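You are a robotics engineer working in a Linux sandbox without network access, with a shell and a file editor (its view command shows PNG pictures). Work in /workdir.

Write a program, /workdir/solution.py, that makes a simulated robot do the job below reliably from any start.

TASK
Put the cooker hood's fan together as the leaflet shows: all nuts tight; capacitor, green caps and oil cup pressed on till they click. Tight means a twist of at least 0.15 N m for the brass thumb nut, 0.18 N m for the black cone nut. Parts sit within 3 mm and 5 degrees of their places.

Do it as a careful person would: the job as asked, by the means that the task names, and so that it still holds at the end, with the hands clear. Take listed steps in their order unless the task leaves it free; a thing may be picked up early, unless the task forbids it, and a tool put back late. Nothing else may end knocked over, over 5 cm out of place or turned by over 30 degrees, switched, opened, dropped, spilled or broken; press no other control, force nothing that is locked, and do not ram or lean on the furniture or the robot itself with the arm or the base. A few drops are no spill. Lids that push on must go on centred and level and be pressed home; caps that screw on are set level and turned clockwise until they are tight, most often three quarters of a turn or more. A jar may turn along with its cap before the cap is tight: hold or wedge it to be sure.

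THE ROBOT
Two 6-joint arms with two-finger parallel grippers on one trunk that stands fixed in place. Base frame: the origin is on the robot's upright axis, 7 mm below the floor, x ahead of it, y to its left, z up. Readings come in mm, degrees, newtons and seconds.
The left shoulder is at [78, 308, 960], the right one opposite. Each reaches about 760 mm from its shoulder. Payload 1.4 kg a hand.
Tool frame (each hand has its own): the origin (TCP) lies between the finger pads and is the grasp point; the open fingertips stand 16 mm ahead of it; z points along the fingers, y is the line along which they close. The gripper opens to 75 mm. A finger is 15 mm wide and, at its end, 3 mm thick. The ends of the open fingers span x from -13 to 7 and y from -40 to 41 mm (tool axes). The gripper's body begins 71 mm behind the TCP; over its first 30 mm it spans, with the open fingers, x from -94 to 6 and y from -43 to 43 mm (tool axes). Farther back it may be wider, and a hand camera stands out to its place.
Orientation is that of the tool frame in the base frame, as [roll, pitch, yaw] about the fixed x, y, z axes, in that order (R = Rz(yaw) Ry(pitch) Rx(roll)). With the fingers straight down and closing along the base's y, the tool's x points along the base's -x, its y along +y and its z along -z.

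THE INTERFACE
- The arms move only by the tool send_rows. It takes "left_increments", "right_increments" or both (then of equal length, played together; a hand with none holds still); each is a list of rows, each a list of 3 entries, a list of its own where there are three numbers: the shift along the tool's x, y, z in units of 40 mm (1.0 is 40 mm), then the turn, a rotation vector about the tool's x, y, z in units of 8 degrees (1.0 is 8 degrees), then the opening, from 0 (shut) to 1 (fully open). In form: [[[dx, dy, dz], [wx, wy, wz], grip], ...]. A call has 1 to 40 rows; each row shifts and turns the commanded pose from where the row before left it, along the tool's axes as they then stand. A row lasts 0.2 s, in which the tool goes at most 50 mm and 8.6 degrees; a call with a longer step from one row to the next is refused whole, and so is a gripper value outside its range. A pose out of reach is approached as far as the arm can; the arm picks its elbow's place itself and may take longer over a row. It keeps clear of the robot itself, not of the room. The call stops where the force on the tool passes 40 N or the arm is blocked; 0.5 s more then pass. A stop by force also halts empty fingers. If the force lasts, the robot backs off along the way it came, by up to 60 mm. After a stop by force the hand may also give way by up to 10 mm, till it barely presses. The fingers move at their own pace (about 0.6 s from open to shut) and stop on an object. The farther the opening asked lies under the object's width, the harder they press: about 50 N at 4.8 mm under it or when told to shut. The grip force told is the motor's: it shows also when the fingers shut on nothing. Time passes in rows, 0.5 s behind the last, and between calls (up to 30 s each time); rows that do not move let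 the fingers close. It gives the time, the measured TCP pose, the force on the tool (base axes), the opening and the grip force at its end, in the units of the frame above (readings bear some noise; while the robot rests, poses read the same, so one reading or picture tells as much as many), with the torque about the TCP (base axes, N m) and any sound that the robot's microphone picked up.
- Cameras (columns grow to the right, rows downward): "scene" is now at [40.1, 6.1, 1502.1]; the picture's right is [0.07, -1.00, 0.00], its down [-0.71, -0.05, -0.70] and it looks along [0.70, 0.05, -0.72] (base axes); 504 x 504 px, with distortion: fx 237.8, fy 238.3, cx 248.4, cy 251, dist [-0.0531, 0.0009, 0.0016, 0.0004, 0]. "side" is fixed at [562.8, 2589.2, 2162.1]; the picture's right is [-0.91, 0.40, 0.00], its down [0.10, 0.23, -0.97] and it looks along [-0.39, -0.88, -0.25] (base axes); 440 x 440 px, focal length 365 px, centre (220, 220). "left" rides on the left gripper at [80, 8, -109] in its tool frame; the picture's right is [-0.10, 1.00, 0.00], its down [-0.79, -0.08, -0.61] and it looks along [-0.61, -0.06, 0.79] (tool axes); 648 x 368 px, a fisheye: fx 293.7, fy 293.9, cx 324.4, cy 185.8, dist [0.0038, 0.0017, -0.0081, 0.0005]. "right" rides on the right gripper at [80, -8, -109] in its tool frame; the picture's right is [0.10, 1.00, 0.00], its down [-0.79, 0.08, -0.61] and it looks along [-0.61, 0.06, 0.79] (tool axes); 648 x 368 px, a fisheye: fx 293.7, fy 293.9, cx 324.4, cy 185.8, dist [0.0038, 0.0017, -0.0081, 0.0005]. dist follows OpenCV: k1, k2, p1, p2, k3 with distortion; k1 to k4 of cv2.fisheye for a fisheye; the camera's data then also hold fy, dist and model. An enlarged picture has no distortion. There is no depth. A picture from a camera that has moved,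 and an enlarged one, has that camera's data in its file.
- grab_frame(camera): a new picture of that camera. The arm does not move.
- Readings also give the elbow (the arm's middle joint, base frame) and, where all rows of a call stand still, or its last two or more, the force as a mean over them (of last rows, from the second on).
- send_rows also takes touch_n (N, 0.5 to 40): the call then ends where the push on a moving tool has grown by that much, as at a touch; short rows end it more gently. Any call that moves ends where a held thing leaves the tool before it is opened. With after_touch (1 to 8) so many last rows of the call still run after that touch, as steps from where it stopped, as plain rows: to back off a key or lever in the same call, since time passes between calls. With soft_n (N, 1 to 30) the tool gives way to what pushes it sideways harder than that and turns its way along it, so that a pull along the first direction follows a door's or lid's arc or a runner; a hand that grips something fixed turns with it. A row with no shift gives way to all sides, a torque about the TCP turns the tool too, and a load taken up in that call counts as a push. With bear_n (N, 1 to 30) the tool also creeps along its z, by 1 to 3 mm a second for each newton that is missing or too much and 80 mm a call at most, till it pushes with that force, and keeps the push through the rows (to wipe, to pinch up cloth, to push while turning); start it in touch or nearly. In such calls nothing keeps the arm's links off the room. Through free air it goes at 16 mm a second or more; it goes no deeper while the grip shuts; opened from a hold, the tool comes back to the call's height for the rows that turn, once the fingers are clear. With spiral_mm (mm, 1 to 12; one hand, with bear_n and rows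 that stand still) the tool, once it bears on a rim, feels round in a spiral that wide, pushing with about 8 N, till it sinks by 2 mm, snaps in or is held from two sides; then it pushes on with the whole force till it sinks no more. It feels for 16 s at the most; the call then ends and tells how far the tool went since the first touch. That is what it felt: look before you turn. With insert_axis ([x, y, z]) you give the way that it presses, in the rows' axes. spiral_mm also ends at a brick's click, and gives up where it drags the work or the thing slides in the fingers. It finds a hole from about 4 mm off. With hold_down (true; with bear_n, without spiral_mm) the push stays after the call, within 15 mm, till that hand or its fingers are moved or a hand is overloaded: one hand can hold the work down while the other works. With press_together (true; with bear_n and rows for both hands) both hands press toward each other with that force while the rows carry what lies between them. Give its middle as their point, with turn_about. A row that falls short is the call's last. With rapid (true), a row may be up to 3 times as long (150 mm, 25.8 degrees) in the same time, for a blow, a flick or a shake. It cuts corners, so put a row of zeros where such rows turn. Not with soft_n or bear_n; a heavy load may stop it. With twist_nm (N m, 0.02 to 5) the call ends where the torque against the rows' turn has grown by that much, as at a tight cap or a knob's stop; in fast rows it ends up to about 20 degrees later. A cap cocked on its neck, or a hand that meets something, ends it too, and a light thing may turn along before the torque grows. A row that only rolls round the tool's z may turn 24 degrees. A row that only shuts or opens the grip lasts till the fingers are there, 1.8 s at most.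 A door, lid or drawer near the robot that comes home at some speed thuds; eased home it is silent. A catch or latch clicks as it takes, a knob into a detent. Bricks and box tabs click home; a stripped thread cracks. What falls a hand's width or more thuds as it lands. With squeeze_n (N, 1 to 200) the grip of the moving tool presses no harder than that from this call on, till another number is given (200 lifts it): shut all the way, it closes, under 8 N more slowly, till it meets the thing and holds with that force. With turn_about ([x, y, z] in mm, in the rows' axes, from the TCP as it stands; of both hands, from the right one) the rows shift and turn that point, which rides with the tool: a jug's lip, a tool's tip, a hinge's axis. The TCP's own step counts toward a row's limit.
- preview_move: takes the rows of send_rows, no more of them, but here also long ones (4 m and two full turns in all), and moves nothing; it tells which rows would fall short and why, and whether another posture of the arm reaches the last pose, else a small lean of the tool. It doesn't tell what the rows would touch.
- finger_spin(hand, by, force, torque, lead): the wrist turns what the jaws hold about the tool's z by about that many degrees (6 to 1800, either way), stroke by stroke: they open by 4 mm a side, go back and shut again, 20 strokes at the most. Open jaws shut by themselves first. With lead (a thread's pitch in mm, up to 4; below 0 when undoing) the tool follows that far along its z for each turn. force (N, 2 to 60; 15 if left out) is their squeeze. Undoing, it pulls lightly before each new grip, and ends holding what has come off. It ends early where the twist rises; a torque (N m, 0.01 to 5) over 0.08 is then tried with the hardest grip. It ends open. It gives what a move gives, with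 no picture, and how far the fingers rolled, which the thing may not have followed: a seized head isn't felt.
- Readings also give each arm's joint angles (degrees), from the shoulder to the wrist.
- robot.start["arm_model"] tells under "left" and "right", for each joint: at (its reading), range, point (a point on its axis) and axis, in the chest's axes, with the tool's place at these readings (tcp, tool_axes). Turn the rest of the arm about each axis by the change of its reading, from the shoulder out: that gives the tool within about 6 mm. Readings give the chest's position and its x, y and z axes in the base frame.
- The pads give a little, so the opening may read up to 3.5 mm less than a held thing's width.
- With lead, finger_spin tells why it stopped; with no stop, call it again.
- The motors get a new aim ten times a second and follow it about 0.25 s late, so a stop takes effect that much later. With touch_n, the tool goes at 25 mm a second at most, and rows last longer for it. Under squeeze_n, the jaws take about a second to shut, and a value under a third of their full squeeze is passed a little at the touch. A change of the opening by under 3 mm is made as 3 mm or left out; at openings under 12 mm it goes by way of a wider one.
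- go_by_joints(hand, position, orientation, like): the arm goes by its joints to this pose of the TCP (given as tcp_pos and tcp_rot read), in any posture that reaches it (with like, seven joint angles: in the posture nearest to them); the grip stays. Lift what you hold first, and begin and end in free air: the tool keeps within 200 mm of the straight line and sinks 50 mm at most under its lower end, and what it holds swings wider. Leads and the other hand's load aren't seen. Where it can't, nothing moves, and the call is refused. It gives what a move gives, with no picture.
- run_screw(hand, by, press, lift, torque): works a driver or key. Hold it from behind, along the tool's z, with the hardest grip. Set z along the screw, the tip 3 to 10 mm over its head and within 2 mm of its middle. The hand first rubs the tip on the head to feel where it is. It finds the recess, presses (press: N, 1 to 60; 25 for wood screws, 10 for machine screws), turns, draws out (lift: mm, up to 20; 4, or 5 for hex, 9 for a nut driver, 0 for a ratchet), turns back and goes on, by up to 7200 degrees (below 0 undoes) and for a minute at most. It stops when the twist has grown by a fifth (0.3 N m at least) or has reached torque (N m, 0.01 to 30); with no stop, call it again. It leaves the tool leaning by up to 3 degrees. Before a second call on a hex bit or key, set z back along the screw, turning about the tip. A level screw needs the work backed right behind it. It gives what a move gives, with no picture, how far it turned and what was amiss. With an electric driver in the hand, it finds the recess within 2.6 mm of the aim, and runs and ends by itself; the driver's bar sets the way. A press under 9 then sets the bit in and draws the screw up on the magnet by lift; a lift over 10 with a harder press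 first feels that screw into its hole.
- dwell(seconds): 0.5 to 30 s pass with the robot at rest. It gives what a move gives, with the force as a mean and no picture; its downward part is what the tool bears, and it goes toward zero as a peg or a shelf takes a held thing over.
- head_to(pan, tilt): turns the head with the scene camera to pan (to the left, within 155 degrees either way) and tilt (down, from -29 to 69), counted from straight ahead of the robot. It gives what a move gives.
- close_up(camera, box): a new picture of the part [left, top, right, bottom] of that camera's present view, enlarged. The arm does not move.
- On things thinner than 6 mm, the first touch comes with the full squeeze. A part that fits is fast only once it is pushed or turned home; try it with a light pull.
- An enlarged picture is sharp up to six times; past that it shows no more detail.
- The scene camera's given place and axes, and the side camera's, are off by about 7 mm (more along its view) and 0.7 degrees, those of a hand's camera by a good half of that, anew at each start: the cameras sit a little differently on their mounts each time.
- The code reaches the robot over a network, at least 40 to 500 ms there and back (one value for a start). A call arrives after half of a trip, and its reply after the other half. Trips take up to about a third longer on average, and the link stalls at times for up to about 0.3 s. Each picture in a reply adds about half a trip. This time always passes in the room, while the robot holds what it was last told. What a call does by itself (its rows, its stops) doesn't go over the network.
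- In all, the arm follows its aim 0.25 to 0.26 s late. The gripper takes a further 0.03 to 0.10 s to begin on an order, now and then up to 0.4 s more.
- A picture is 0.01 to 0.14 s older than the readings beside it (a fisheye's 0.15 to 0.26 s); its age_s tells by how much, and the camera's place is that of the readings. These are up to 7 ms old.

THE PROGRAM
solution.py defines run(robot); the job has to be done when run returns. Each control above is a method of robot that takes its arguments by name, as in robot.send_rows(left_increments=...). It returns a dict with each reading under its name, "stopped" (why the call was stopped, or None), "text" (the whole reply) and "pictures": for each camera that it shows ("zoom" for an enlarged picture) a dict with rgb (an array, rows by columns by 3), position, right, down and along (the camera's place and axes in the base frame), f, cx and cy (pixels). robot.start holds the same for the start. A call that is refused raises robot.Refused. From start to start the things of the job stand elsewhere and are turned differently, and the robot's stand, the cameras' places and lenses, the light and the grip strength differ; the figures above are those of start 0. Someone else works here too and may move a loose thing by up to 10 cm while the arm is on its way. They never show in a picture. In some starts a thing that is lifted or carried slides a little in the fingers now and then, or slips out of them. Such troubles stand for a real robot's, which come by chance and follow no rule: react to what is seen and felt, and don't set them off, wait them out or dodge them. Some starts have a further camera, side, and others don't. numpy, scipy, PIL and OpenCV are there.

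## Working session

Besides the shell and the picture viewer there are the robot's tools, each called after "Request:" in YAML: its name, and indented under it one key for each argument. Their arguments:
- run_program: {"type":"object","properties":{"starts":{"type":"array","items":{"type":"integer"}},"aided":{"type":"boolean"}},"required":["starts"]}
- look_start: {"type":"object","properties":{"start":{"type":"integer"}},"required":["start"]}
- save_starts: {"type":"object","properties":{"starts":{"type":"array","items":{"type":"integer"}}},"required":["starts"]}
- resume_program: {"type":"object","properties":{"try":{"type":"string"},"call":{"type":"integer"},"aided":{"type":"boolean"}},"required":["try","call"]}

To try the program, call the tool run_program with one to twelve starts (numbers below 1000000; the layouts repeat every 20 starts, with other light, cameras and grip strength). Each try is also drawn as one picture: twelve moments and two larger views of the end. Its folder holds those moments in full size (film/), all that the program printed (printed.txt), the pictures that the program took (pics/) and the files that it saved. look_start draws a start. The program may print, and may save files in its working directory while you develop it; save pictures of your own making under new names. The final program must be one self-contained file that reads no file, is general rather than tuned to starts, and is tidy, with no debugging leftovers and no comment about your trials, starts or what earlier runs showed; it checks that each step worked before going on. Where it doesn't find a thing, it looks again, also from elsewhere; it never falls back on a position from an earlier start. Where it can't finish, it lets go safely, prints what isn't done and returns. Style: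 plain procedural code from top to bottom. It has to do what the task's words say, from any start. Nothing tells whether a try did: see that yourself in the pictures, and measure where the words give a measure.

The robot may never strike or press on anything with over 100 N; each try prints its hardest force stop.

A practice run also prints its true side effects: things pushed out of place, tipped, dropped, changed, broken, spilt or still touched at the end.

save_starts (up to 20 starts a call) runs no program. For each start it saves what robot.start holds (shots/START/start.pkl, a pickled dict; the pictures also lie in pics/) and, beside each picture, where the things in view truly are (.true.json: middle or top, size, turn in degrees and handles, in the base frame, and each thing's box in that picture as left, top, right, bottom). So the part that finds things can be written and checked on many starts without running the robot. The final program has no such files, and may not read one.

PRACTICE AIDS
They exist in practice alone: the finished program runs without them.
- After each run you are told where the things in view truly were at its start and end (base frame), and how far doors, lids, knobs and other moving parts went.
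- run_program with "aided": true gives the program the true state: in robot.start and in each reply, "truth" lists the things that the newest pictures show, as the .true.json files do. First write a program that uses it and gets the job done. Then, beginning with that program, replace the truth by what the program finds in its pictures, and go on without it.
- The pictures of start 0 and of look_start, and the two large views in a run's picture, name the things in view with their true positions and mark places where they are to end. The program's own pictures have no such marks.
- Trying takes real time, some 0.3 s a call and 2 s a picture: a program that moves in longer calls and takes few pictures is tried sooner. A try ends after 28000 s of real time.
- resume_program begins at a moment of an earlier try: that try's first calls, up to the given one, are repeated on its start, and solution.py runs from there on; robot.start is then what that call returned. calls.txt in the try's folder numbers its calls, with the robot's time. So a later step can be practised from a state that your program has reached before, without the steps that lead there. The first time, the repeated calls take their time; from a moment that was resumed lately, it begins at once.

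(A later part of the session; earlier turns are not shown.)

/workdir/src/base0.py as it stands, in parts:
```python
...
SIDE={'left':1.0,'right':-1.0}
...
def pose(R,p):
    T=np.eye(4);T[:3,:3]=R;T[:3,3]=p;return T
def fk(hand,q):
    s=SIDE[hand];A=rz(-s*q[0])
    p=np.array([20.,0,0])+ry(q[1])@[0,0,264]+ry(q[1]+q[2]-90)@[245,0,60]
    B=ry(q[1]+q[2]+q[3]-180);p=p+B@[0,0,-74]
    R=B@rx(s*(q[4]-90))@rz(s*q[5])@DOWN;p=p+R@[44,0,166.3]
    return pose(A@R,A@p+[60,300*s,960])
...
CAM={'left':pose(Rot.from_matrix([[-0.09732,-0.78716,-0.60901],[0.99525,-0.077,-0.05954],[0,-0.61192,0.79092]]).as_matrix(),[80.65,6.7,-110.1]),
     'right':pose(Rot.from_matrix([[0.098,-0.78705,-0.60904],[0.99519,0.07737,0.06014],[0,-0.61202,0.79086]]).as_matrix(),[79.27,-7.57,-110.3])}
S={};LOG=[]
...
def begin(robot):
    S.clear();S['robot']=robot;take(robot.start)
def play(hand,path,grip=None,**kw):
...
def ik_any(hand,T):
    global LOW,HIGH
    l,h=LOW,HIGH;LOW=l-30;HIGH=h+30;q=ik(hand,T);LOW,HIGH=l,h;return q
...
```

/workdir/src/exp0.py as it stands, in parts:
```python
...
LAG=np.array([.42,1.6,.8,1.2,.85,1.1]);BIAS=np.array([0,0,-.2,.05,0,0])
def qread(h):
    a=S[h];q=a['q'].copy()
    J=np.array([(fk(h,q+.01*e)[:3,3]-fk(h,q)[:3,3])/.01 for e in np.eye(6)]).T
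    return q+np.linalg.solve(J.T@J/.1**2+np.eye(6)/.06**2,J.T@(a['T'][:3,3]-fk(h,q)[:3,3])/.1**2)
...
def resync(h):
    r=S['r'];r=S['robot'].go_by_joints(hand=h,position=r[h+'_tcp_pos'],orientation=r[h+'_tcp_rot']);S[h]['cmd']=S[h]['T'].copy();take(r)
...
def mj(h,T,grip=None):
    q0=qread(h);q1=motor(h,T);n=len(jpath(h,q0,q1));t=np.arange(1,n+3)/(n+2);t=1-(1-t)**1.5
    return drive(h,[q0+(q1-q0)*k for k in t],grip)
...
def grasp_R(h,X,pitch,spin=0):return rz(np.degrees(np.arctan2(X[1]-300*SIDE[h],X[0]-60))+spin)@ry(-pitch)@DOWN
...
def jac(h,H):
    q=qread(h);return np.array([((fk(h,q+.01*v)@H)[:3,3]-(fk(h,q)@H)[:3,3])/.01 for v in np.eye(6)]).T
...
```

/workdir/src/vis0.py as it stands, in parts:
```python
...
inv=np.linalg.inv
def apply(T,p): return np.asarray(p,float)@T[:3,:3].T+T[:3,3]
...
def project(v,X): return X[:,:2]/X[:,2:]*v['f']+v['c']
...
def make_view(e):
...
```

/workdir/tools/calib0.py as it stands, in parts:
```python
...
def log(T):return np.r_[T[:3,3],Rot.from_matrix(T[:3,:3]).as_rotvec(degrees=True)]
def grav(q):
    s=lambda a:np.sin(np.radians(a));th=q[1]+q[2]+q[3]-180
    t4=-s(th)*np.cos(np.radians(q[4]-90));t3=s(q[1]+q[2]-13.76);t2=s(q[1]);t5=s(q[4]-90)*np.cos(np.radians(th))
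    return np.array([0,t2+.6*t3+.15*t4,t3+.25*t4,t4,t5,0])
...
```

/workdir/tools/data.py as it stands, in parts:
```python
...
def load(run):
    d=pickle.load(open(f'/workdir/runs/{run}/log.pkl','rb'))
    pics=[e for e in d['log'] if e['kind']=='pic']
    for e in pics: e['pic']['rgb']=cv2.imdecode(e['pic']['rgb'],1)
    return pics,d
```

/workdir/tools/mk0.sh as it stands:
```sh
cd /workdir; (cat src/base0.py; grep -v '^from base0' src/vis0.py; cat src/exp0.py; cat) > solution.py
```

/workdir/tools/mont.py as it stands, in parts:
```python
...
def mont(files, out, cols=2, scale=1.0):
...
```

View /workdir/tmp/a.png

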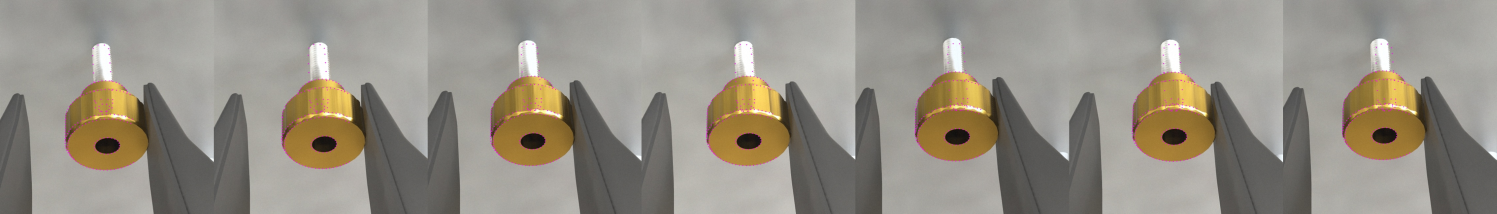

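```bash
cd /workdir
cat > tools/t10.py <<'EOF'
from calib0 import *
import glob
rows=[]
for f in sorted(glob.glob('/workdir/runs/00[457]_*/log.pkl')):
    L=[e for e in pickle.load(open(f,'rb'))['log'] if e['kind']=='move']
    for h in SIDE:
        M=[e for e in L if e['hand']==h]
        for a,b in zip(M[:-1],M[1:]):
            qa=ik_any(h,a['cmd']);qb=ik_any(h,b['cmd']);rows.append((f.split('/')[-2].split('_')[1]+h,b['q'],qb-b['q'],qb-qa))
keys=sorted({r[0] for r in rows});K=np.array([keys.index(r[0]) for r in rows]);Q=np.array([r[1] for r in rows]);Lg=np.array([r[2] for r in rows]);D=np.array([r[3] for r in rows]);G=np.array([grav(q) for q in Q])
print(len(rows))
ims=[]
for j in range(6):
    ok=np.abs(D[:,j])>5;s=np.sign(D[:,j]);A=np.c_[s,s*np.abs(G[:,j]),G[:,j],np.ones(len(s))]
    x=np.linalg.lstsq(A[ok],Lg[ok,j],rcond=None)[0];r=Lg[:,j]-A@x;ok&=np.abs(r)<1.2;x=np.linalg.lstsq(A[ok],Lg[ok,j],rcond=None)[0];r=Lg[:,j]-A@x
    X=[];rr=[]
    for k in range(len(keys)):
        m=ok&(K==k);y=np.linalg.solve(A[m].T@A[m]+np.eye(4)*.3,A[m].T@r[m]);X.append(y);rr+=list(r[m]-A[m]@y)
    print(j+1,ok.sum(),x,'sd',r[ok].std().round(3),'per start sd',np.std(X,0),'left',np.std(rr).round(3))
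    im=np.full((400,400,3),255,np.uint8);g=G[:,j] if j not in(0,5) else D[:,j]/60
    for i in np.flatnonzero(ok):cv2.circle(im,(int(200+110*g[i]),int(200-70*Lg[i,j])),2,[int(c) for c in np.random.RandomState(K[i]).randint(0,220,3)],-1)
    cv2.line(im,(0,200),(400,200),0);cv2.line(im,(200,0),(200,400),0);ims.append(im)
mont(ims,'/workdir/tmp/a.png',3)
EOF
cd tools && python3 t10.py
```

```text
588
1 412 [0.23 0.   0.   0.04] sd 0.272 per start sd [0.13 0.   0.   0.06] left 0.237
2 334 [ 0.29  1.2   0.08 -0.25] sd 0.337 per start sd [0.16 0.17 0.19 0.14] left 0.283
3 321 [ 2.33 -1.13  0.97 -1.3 ] sd 0.42 per start sd [0.09 0.1  0.15 0.1 ] left 0.362
4 333 [ 1.15  0.53  0.16 -0.  ] sd 0.383 per start sd [0.17 0.2  0.22 0.15] left 0.304
5 287 [0.96 0.16 0.12 0.01] sd 0.188 per start sd [0.09 0.11 0.11 0.08] left 0.139
6 321 [0.85 0.   0.   0.  ] sd 0.205 per start sd [0.1  0.   0.   0.09] left 0.158
```

View /workdir/tmp/a.png

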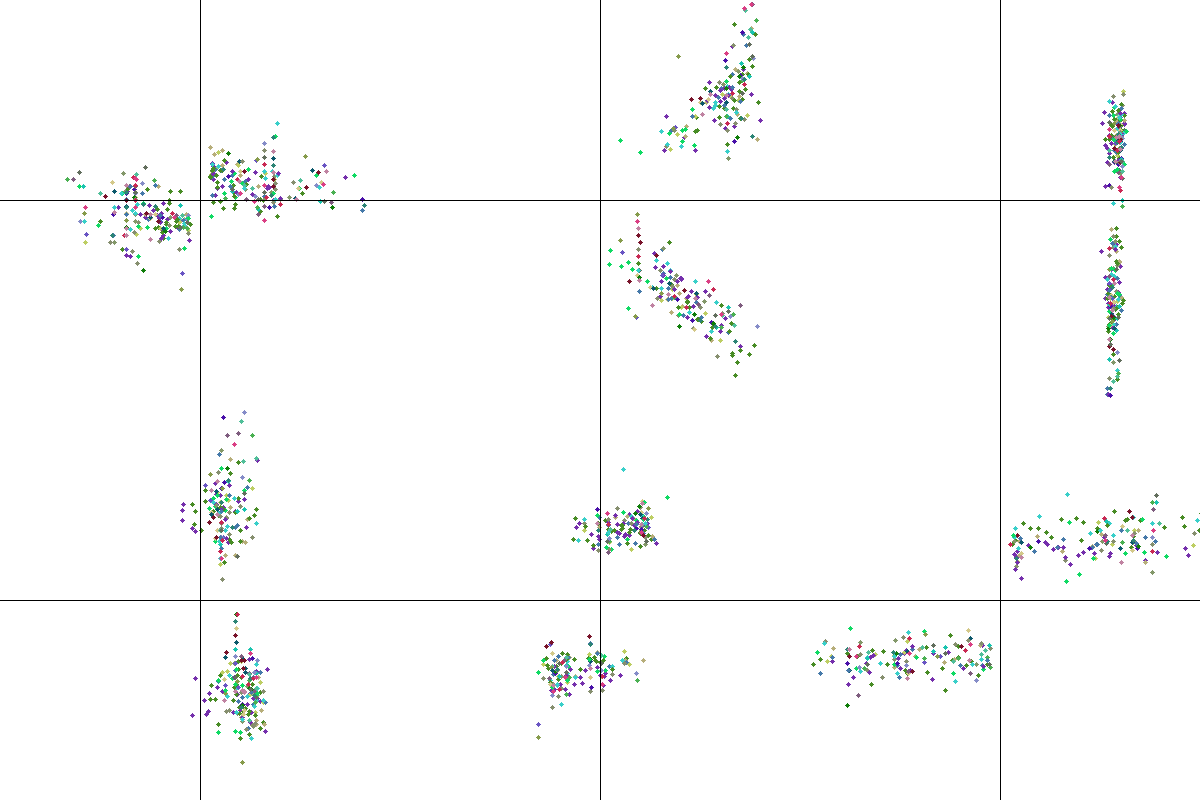

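```bash
cd /workdir
cat > tools/t11.py <<'EOF'
from calib0 import *
ims=[]
for s in sys.argv[1:]:
    P,d=load('007_start'+s);t=d['truth'][0];z=t['foot_top_z'][0]+10
    xs,ys=np.meshgrid(np.arange(900,100,-2.),np.arange(850,-700,-2.),indexing='ij');G=np.stack([xs,ys,0*xs+z],-1).reshape(-1,3);best=np.zeros(xs.shape);out=np.zeros((*xs.shape,3),np.uint8)
    for e in P:
        if e['tag']!='survey':continue
        v=make_view(e);X=apply(inv(v['T']),G);u=project(v,X).reshape(*xs.shape,2).astype(np.float32);ok=cv2.remap(v['free'],u,None,0)*(X[:,2]>0).reshape(xs.shape)/np.linalg.norm(X,axis=1).reshape(xs.shape)
        m=ok>best;best[m]=ok[m];out[m]=cv2.remap(v['rgb'],u,None,1)[m]
    ims.append(out[...,::-1])
mont(ims,'/workdir/tmp/a.png',2,1)
mont([e['pic']['rgb'][::-1,::-1,::-1] for e in P if e['tag']=='survey'],'/workdir/tmp/b.png',6,.4)
print([np.round(e['pic']['position']) for e in P if e['tag']=='survey'])
EOF
cd tools && python3 t11.py 0 5 7 12 16 18
```

```text
[array([ 107.,  380., 1146.]), array([ 150.,  333., 1145.]), array([ 150.,  266., 1144.]), array([ 356.,  169., 1115.]), array([ 374.,  390., 1117.]), array([ 244.,  575., 1115.]), array([ 150., -340., 1144.]), array([ 156., -284., 1144.]), array([ 128., -234., 1145.]), array([ 271.,  -56., 1118.]), array([ 378., -221., 1113.]), array([ 367., -421., 1111.])]
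```

View /workdir/tmp/a.png

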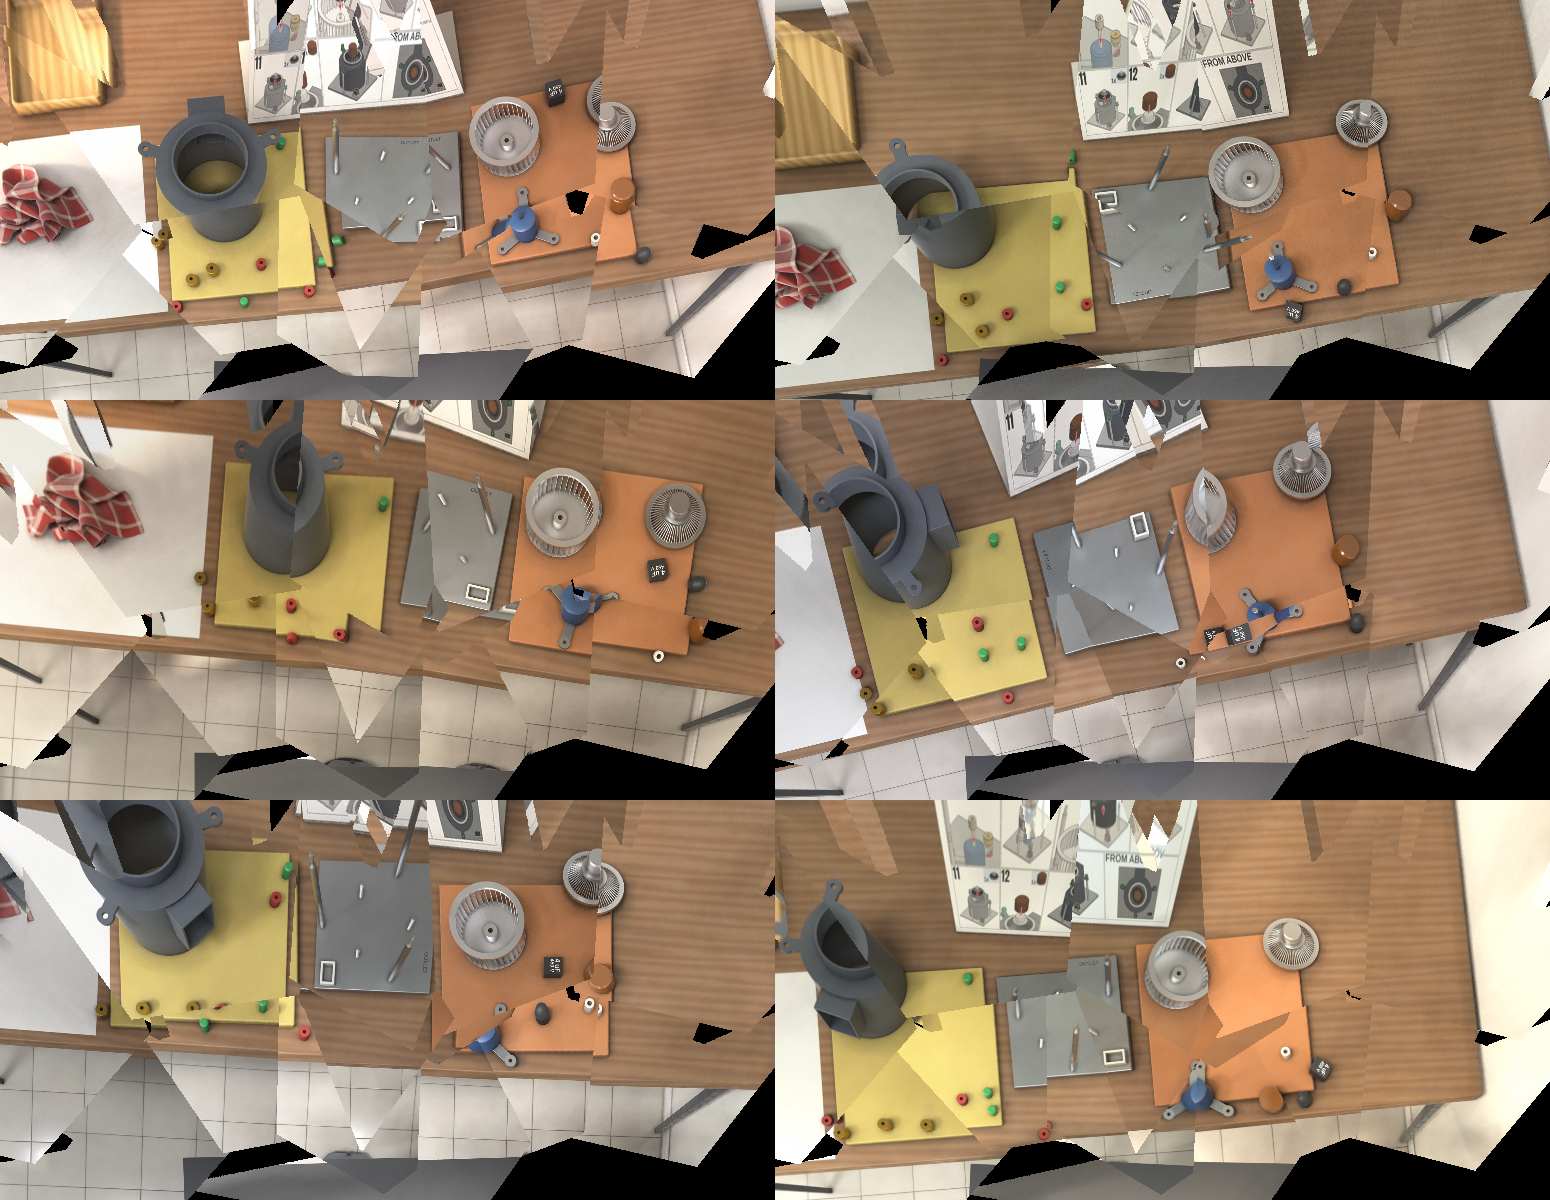

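View /workdir/tmp/b.png

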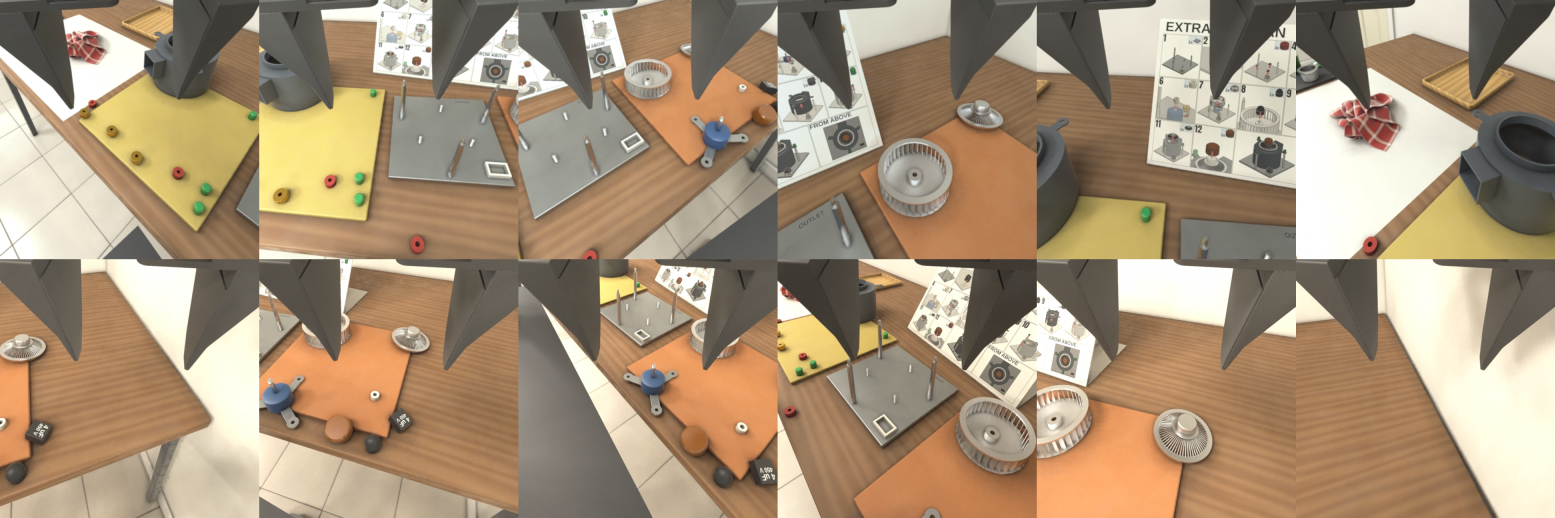

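```bash
cd /workdir && sh tools/mk0.sh <<'EOF'
def run(robot):
    begin(robot);h='left';a=S[h];resync(h)
    mj(h,pose(grasp_R(h,[400,130],20),[400,130,930]),0)
    for j,As in [(0,[.5,.7,.9,1.1,1.4]),(1,[1.8,2.2,2.6,3,3.5]),(3,[1.4,1.7,2,2.4,2.8,3.4]),(4,[1,1.3,1.6,2,2.4,3]),(5,[1,1.3,1.6,2,2.4,3])]:
        for s in(1,-1):
            out=[]
            for A in As:
                row=[]
                for k in range(3):
                    q=qread(h);p=a['T'][:3,3];J=jac(h,np.eye(4))[:,j];d=np.zeros(6);d[j]=s*A
                    play(h,[fk(h,q+BIAS+d),fk(h,q+BIAS)]);row.append(round(float(s*(a['T'][:3,3]-p)@J/(J@J)),2))
                out.append((A,row))
            P(j+1,s,out)
EOF
```

```text
(no output)
```

Request:
run_program:
  starts: [0,3]
  aided: true

```text
start 0: the program ran to its end; ended at 205 s after 170 calls; force stops 0; side effects: none; picture: runs/019_start0/film.png
truly, at the start (base frame, mm): fan back plate middle [544.0, 72.0, 812.0], turned -88.0 degrees; fan motor middle [473.0, -179.0, 794.0], turned -84.0 degrees; rubber mount middle [342.0, 222.0, 753.0], turned -1.0 degrees; rubber mount middle [308.0, 516.0, 753.0], turned 102.0 degrees; rubber mount middle [396.0, 344.0, 763.0], turned 98.0 degrees; white shaft spacer middle [420.0, -320.0, 763.0], turned -28.0 degrees; fan impeller middle [618.0, -148.0, 778.0], turned 107.0 degrees; fan housing middle [526.0, 424.0, 818.0], turned -84.0 degrees; grease guard middle [686.0, -360.0, 778.0], turned -135.0 degrees; brass thumb nut middle [357.0, 481.0, 766.0], turned -172.0 degrees; brass thumb nut middle [444.0, 562.0, 756.0], turned -107.0 degrees; brass thumb nut middle [380.0, 442.0, 766.0], turned 92.0 degrees; black cone nut middle [416.0, -430.0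, 767.0], turned -109.0 degrees; green push cap middle [408.0, 195.0, 755.0], turned 5.0 degrees; green push cap middle [638.0, 298.0, 766.0], turned -145.0 degrees; green push cap middle [320.0, 377.0, 756.0], turned 121.0 degrees
truly, at the end (base frame, mm): fan back plate middle [544.0, 72.0, 812.0], turned -88.0 degrees; fan motor middle [473.0, -179.0, 794.0], turned -84.0 degrees; rubber mount middle [342.0, 222.0, 753.0], turned -1.0 degrees; rubber mount middle [308.0, 516.0, 753.0], turned 102.0 degrees; rubber mount middle [396.0, 344.0, 763.0], turned 98.0 degrees; white shaft spacer middle [420.0, -320.0, 763.0], turned -28.0 degrees; fan impeller middle [618.0, -148.0, 778.0], turned 107.0 degrees; fan housing middle [526.0, 424.0, 818.0], turned -84.0 degrees; grease guard middle [686.0, -360.0, 778.0], turned -135.0 degrees; brass thumb nut middle [357.0, 481.0, 766.0], turned -172.0 degrees; brass thumb nut middle [444.0, 562.0, 756.0], turned -107.0 degrees; brass thumb nut middle [380.0, 442.0, 766.0], turned 92.0 degrees; black cone nut middle [416.0, -430.0, 767.0], turned -109.0 degrees; green push cap middle [408.0, 195.0, 755.0], turned 5.0 degrees; green push cap middle [638.0, 298.0, 766.0], turned -145.0 degrees; green push cap middle [320.0, 377.0, 756.0], turned 121.0 degrees

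start 3: the program ran to its end; ended at 172 s after 170 calls; force stops 0; side effects: none; picture: runs/019_start3/film.png
truly, at the start (base frame, mm): fan back plate middle [517.0, -14.0, 814.0], turned -86.0 degrees; fan motor middle [366.0, -259.0, 796.0], turned 54.0 degrees; rubber mount middle [314.0, 131.0, 758.0], turned -85.0 degrees; rubber mount middle [494.0, 131.0, 765.0], turned 179.0 degrees; rubber mount middle [433.0, 464.0, 755.0], turned 95.0 degrees; white shaft spacer middle [578.0, -346.0, 765.0], turned 101.0 degrees; fan impeller middle [585.0, -257.0, 780.0], turned -90.0 degrees; fan housing middle [513.0, 323.0, 820.0], turned -88.0 degrees; grease guard middle [682.0, -461.0, 777.0], turned 36.0 degrees; brass thumb nut middle [343.0, 275.0, 768.0], turned -24.0 degrees; brass thumb nut middle [387.0, 481.0, 758.0], turned 109.0 degrees; brass thumb nut middle [324.0, 345.0, 768.0], turned -129.0 degrees; black cone nut middle [411.0, -518.0, 768.0], turned -64.0 degrees; green push cap middle [359.0, 174.0, 768.0], turned 123.0 degrees; green push cap middle [605.0, 174.0, 768.0], turned -16.0 degrees; green push cap middle [340.0, 223.0, 768.0], turned -105.0 degrees
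truly, at the end (base frame, mm): fan back plate middle [517.0, -14.0, 814.0], turned -86.0 degrees; fan motor middle [366.0, -259.0, 796.0], turned 54.0 degrees; rubber mount middle [314.0, 131.0, 758.0], turned -85.0 degrees; rubber mount middle [494.0, 131.0, 765.0], turned 179.0 degrees; rubber mount middle [433.0, 464.0, 755.0], turned 95.0 degrees; white shaft spacer middle [578.0, -346.0, 765.0], turned 101.0 degrees; fan impeller middle [585.0, -257.0, 780.0], turned -90.0 degrees; fan housing middle [513.0, 323.0, 820.0], turned -88.0 degrees; grease guard middle [682.0, -461.0, 777.0], turned 36.0 degrees; brass thumb nut middle [343.0, 275.0, 768.0], turned -24.0 degrees; brass thumb nut middle [387.0, 481.0, 758.0], turned 109.0 degrees; brass thumb nut middle [324.0, 345.0, 768.0], turned -129.0 degrees; black cone nut middle [411.0, -518.0, 768.0], turned -64.0 degrees; green push cap middle [359.0, 174.0, 768.0], turned 123.0 degrees; green push cap middle [605.0, 174.0, 768.0], turned -16.0 degrees; green push cap middle [340.0, 223.0, 768.0], turned -105.0 degrees
```

```bash
cd /workdir && cat runs/019_start*/out.txt
```

```text
1 1 [(0.5, [-0.18, -0.03, -0.11]), (0.7, [-0.06, 0.06, 0.02]), (0.9, [0.03, 0.03, -0.03]), (1.1, [0.09, 0.05, 0.0]), (1.4, [0.14, 0.14, 0.17])]
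1 -1 [(0.5, [-0.05, -0.01, -0.01]), (0.7, [0.03, 0.0, 0.05]), (0.9, [0.03, -0.03, -0.02]), (1.1, [0.03, 0.15, 0.22]), (1.4, [0.2, 0.26, 0.24])]
2 1 [(1.8, [0.0, -0.0, -0.0]), (2.2, [0.43, 0.11, 0.14]), (2.6, [0.06, 0.21, 0.25]), (3, [0.61, 0.47, 0.52]), (3.5, [0.98, 0.74, 0.6])]
2 -1 [(1.8, [-0.0, 0.0, 0.0]), (2.2, [-0.0, 0.0, -0.0]), (2.6, [0.0, 0.02, 0.06]), (3, [0.1, 0.32, 0.08]), (3.5, [0.62, 0.44, 0.32])]
4 1 [(1.4, [0.01, 0.01, -0.01]), (1.7, [0.04, 0.05, 0.02]), (2, [0.16, 0.12, 0.09]), (2.4, [0.27, 0.69, 0.36]), (2.8, [0.45, 0.57, 0.5]), (3.4, [0.47, 0.47, 0.66])]
4 -1 [(1.4, [-0.02, 0.01, 0.01]), (1.7, [-0.01, -0.01, 0.01]), (2, [0.01, 0.04, 0.07]), (2.4, [0.15, 0.02, 0.22]), (2.8, [0.12, 0.13, 0.13]), (3.4, [0.58, 0.68, 0.57])]
5 1 [(1, [0.06, 0.0, -0.11]), (1.3, [0.03, 0.0, -0.03]), (1.6, [0.08, 0.03, -0.03]), (2, [0.25, -0.15, 0.08]), (2.4, [0.11, 0.38, 0.33]), (3, [0.28, 0.38, 0.24])]
5 -1 [(1, [0.08, 0.05, -0.11]), (1.3, [0.03, 0.0, 0.03]), (1.6, [0.01, -0.01, 0.05]), (2, [-0.12, -0.05, 0.12]), (2.4, [0.23, 0.15, 0.2]), (3, [0.62, 0.4, 0.35])]
6 1 [(1, [-0.18, -0.18, 0.0]), (1.3, [-0.18, 0.58, 0.35]), (1.6, [0.29, 0.41, 0.29]), (2, [0.29, 0.17, -0.11]), (2.4, [0.29, 0.7, 1.17]), (3, [0.24, 0.57, 0.41])]
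6 -1 [(1, [-0.67, -0.29, -0.29]), (1.3, [0.0, 0.17, 0.12]), (1.6, [0.12, 0.29, -0.12]), (2, [0.12, 0.41, 0.34]), (2.4, [0.29, 0.29, 0.77]), (3, [0.58, 0.34, 0.75])]
1 1 [(0.5, [-0.18, -0.03, -0.07]), (0.7, [-0.02, 0.01, 0.03]), (0.9, [0.01, 0.0, 0.0]), (1.1, [0.11, 0.09, 0.05]), (1.4, [0.19, 0.15, 0.18])]
1 -1 [(0.5, [-0.05, 0.03, 0.0]), (0.7, [-0.07, -0.03, 0.02]), (0.9, [0.06, 0.05, 0.02]), (1.1, [0.09, 0.03, 0.05]), (1.4, [0.11, 0.2, 0.22])]
2 1 [(1.8, [-0.0, 0.05, 0.0]), (2.2, [0.13, 0.19, 0.11]), (2.6, [0.13, 0.22, 0.24]), (3, [0.38, 0.31, 0.24]), (3.5, [0.82, 0.83, 0.75])]
2 -1 [(1.8, [-0.03, 0.0, -0.0]), (2.2, [0.0, 0.02, -0.0]), (2.6, [0.03, -0.01, 0.0]), (3, [0.17, 0.19, 0.16]), (3.5, [0.38, 0.44, 0.44])]
4 1 [(1.4, [0.02, 0.02, 0.03]), (1.7, [0.07, 0.0, -0.0]), (2, [0.01, 0.18, 0.07]), (2.4, [0.35, 0.13, 0.4]), (2.8, [0.6, 0.41, 0.4]), (3.4, [0.84, 0.82, 0.68])]
4 -1 [(1.4, [-0.01, -0.0, 0.02]), (1.7, [0.06, 0.07, 0.13]), (2, [0.02, 0.12, 0.13]), (2.4, [0.2, 0.2, 0.19]), (2.8, [0.51, 0.56, 0.32]), (3.4, [0.71, 0.72, 0.61])]
5 1 [(1, [-0.03, -0.08, 0.0]), (1.3, [0.0, -0.08, 0.08]), (1.6, [0.12, 0.11, 0.05]), (2, [0.28, 0.28, 0.2]), (2.4, [0.19, 0.2, 0.35]), (3, [0.54, 0.63, 0.77])]
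5 -1 [(1, [0.0, 0.05, 0.0]), (1.3, [0.11, 0.0, -0.08]), (1.6, [0.05, 0.18, 0.15]), (2, [0.23, 0.21, 0.19]), (2.4, [0.57, 0.36, 0.36]), (3, [0.66, 0.59, 0.51])]
6 1 [(1, [0.35, 0.12, 0.0]), (1.3, [-0.58, -0.12, -0.18]), (1.6, [0.41, 0.0, 0.06]), (2, [0.41, 0.29, 0.52]), (2.4, [0.41, 0.59, 0.29]), (3, [1.05, 0.75, 0.7])]
6 -1 [(1, [-0.29, -0.18, 0.0]), (1.3, [0.64, -0.59, 0.12]), (1.6, [0.29, 0.29, -0.17]), (2, [0.0, 0.17, 0.7]), (2.4, [0.75, 0.52, 0.7]), (3, [0.94, 0.29, 0.47])]
```

```bash
cd /workdir
cat > src/m0_head.py <<'EOF'
"""Puts the cooker hood's fan together as its leaflet shows.

The arms calibrate themselves on the back plate, find the parts with the hand
cameras and pull the plate within reach. Then each part is stood upright if need
be, picked, lined up by eye, seated, pressed or screwed home, and checked.

Lengths are in mm, angles in degrees, poses are 4 x 4 matrices in the base frame.
"""
import heapq
import itertools
import math
import pickle, time, traceback  #DEV

import cv2
import numpy as np

cv2.setNumThreads(1)  #DEV
np.set_printoptions(precision=2, suppress=True, linewidth=220)  #DEV
SIDE = {'left': 1.0, 'right': -1.0}
OTHER = {'left': 'right', 'right': 'left'}
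UP = np.array([0.0, 0.0, 1.0])

ARM = {}     # for each hand: its readings, command, calibration and load
WORLD = {}   # the robot, the table, the mats, the plate and the parts
DEV = {'n': 0, 'log': None, 'save': True}  #DEV
def note(*words):  #DEV
    DEV['log'] = DEV['log'] or open('log.txt', 'w')  #DEV
    print('%4.0f %4d' % (WORLD.get('clock', 0), DEV.get('calls', 0)), *[round(float(w), 2) if isinstance(w, (float, np.floating)) else w for w in words], file=DEV['log'], flush=True)  #DEV
EOF
cat > src/m1_geometry.py <<'EOF'
# ---------------------------------------------------------------- geometry

def rot_x(angle):
    c, s = math.cos(math.radians(angle)), math.sin(math.radians(angle))
    return np.array([[1, 0, 0], [0, c, -s], [0, s, c]])


def rot_y(angle):
    c, s = math.cos(math.radians(angle)), math.sin(math.radians(angle))
    return np.array([[c, 0, s], [0, 1, 0], [-s, 0, c]])


def rot_z(angle):
    c, s = math.cos(math.radians(angle)), math.sin(math.radians(angle))
    return np.array([[c, -s, 0], [s, c, 0], [0, 0, 1]])


def pose(rotation, position=(0, 0, 0)):
    out = np.eye(4)
    out[:3, :3], out[:3, 3] = rotation, position
    return out


def shifted(frame, offset):
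    return pose(frame[:3, :3], frame[:3, 3] + offset)


def turned_about(frame, point, rotation):
    return pose(rotation, point - rotation @ point) @ frame


def apply(frame, points):
    return np.asarray(points, float) @ frame[:3, :3].T + frame[:3, 3]


def invert(frame):
    return pose(frame[:3, :3].T, -frame[:3, :3].T @ frame[:3, 3])


def rotation_of(vector):
    return cv2.Rodrigues(np.radians(np.asarray(vector, float)))[0]


def vector_of(rotation):
    return np.degrees(cv2.Rodrigues(rotation)[0].ravel())


def offset_pose(six):
    return pose(rotation_of(six[3:]), six[:3])


def difference(goal, frame):
    """The shift and the turn, in base axes, that take frame to goal."""
    return np.r_[goal[:3, 3] - frame[:3, 3], vector_of(goal[:3, :3] @ frame[:3, :3].T)]


def length(vector):
    return math.hypot(*vector)


def unit(vector):
    return np.asarray(vector, float) / max(length(vector), 1e-9)


def heading(vector):
    return math.degrees(math.atan2(vector[1], vector[0]))


def angle_between(a, b):
    return math.degrees(math.acos(max(-1.0, min(1.0, unit(a) @ unit(b)))))


def swing(a, b):
    """The shortest rotation that takes direction a to direction b."""
    return rotation_of(unit(np.cross(a, b)) * angle_between(a, b))


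def tilt_of(frame):
    return angle_between(frame[:3, 2], UP)


def spread(*sigmas):
    """Covariance of a pose from the sigmas of its shift and turn."""
    return np.diag(np.square(sigmas, dtype=float))


# -------------------------------------------------------------- kinematics

JOINT_LOW = np.array([-100.0, -60, 22, -85, 8, -113])
JOINT_HIGH = np.array([100.0, 112, 160, 85.5, 172, 113])
FINGERS_DOWN = np.diag([-1.0, 1.0, -1.0])
WRIST_TO_TCP = np.array([44.0, 0.0, 166.3])
CAMERA_MOUNT = {'left': pose(rot_z(95.585) @ rot_x(-37.728), [80.65, 6.7, -110.1]),
                'right': pose(rot_z(84.376) @ rot_x(-37.735), [79.27, -7.57, -110.3])}

# A calibration has five rows: joint zeros, give of the gears, sag under the arm's
# weight, error of the camera's mount and error of the shoulder's place.
CALIBRATION_GUESS = np.array([[0, 0.4, 0.3, -1.4, 0, 0], [-0.17, -0.05, 0, -0.02, -0.13, -0.11],
                              [0, 0.3, 0, 0.3, -0.43, 0], [0] * 6, [0, 0, 0, 0, -1, 0]])
CALIBRATION_SIGMA = np.array([[1.2, 1.2, 1.2, 2.5, 2.5, 2.5], [0.06] * 6, [0.3] * 6,
                              [3, 3, 10, 0.3, 0.3, 0.3], [6, 6, 6, 0.8, 0.8, 0.8]])


def shoulder(hand):
    return np.array([60.0, 300.0 * SIDE[hand], 960.0])


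def forward(hand, q):
    """The tool's pose as the robot reckons it from these joint angles."""
    side = SIDE[hand]
    wrist = rot_y(q[1] + q[2] + q[3] - 180)
    tool = wrist @ rot_x(side * (q[4] - 90)) @ rot_z(side * q[5]) @ FINGERS_DOWN
    place = (rot_y(q[1])[:, 2] * 264 + rot_y(q[1] + q[2] - 90) @ (245, 0, 60)
             - wrist[:, 2] * 74 + tool @ WRIST_TO_TCP + (20, 0, 0))
    slew = rot_z(-side * q[0])
    return pose(slew @ tool, slew @ place + shoulder(hand))


def inverse(hand, frame):
    """The inverse of forward, or None where the arm is too short."""
    side = SIDE[hand]
    wrist = frame[:3, 3] - frame[:3, :3] @ WRIST_TO_TCP - shoulder(hand)
    slew = heading(wrist)
    m = rot_z(-slew) @ frame[:3, :3] @ FINGERS_DOWN
    pitch = math.atan2(m[0, 2], m[2, 2])
    out = length(wrist[:2]) + 74 * math.sin(pitch) - 20
    high = wrist[2] + 74 * math.cos(pitch)
    forearm = math.hypot(245, 60)
    cosine = (out ** 2 + high ** 2 - 264 ** 2 - forearm ** 2) / (2 * 264 * forearm)
    if abs(cosine) > 1:
        return None
    elbow = math.acos(cosine)
    upper = math.atan2(out, high) - math.atan2(forearm * math.sin(elbow), 264 + forearm * cosine)
    lower = elbow + math.atan2(60, 245)
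    roll = math.atan2(-m[1, 2], math.hypot(m[1, 0], m[1, 1]))
    angles = np.degrees([0, upper, lower, pitch + math.pi - upper - lower,
                         math.pi / 2 + side * roll, side * math.atan2(m[1, 0], m[1, 1])])
    angles[0] = -side * slew
    return angles


def weight_on(q):
    """How hard the arm's own weight loads each joint, in rough units."""
    pitch, roll = math.radians(q[1] + q[2] + q[3] - 180), math.radians(q[4] - 90)
    upper, lower = math.sin(math.radians(q[1])), math.sin(math.radians(q[1] + q[2] - 13.76))
    wrist = -math.sin(pitch) * math.cos(roll)
    return np.array([0, upper + 0.6 * lower + 0.15 * wrist, lower + 0.25 * wrist, wrist,
                     math.sin(roll) * math.cos(pitch), 0])


def drag(q):
    """By how much each joint trails its command while it slides."""
    return np.array([0.42, 0.4 + 1.2 * abs(weight_on(q)[1]), 1.15, 1.3, 1.0, 0.9])


def shoulder_error(hand, calibration):
    error = calibration[4]
    return shifted(turned_about(np.eye(4), shoulder(hand), rotation_of(error[3:])), error[:3])


def true_tool(hand, calibration, q, strain=0.0):
    """Where the tool really is when the joints read q."""
    angles = q + calibration[0] + calibration[1] * strain + calibration[2] * weight_on(q)
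    return shoulder_error(hand, calibration) @ forward(hand, angles)


def camera_mount(hand, calibration):
    return CAMERA_MOUNT[hand] @ offset_pose(calibration[3])


def tool_at(hand, q):
    return true_tool(hand, ARM[hand]['calibration'], q)


def tool_now(hand):
    arm = ARM[hand]
    return true_tool(hand, arm['calibration'], arm['q'], arm['strain'])


def joints_for(hand, frame):
    """The readings at which the tool really is at frame, or None if out of reach."""
    calibration = ARM[hand]['calibration']
    q = inverse(hand, invert(shoulder_error(hand, calibration)) @ frame)
    if q is None:
        return None
    q = q - calibration[0]
    q = q - calibration[2] * weight_on(q)
    return q if room_in_joints(q) >= 0 else None


def room_in_joints(q):
    return min((q - JOINT_LOW).min(), (JOINT_HIGH - q).min())


def jacobian(hand, q, point):
    """Shift and turn, per degree of each joint, of a point given in the tool's frame."""
    frames = [forward(hand, q + step) @ pose(np.eye(3), point)
              for step in np.vstack([np.zeros(6), 0.05 * np.eye(6)])]
    return np.array([difference(frame, frames[0]) for frame in frames[1:]]).T / 0.05
EOF
python3 - <<'EOF'
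import sys;sys.path[:0]=['/workdir/src']
import base0,numpy as np,time
g={};exec(open('/workdir/src/m0_head.py').read()+open('/workdir/src/m1_geometry.py').read(),g)
for h in('left','right'):
    print(np.abs(g['CAMERA_MOUNT'][h]-base0.CAM[h]).max())
    q=np.array([20,30,80,40,70,50.]);T=g['forward'](h,q);print(np.abs(T-base0.fk(h,q)).max(),g['inverse'](h,T))
    g['ARM'][h]=dict(calibration=g['CALIBRATION_GUESS'])
t=time.time()
for i in range(1000):T=g['tool_at'](h,q)
print(time.time()-t);t=time.time()
for i in range(1000):r=g['joints_for'](h,T)
print(time.time()-t,r)
EOF
cd tools && cat > t9.py <<'EOF'
from calib0 import *
P,d=load('005_start0')
def crop(i,x,y,r):return cv2.resize(P[i]['pic']['rgb'][y-r:y+r,x-r:x+r][::-1,::-1,::-1],(390,390),interpolation=cv2.INTER_CUBIC)
mont([crop(i,324,324,r) for i,r in ((0,200),(2,200),(15,220),(17,220),(30,300),(31,300),(32,300),(33,250),(36,200),(9,300),(11,300),(29,320))],'/workdir/tmp/a.png',4)
EOF
python3 t9.py
```

```text
1.3131903399077327e-05
0.0 [20. 30. 80. 40. 70. 50.]
0.00010588121323784616
0.0 [20. 30. 80. 40. 70. 50.]
0.05070662498474121
0.04147911071777344 [20. 30. 80. 40. 70. 50.]
```

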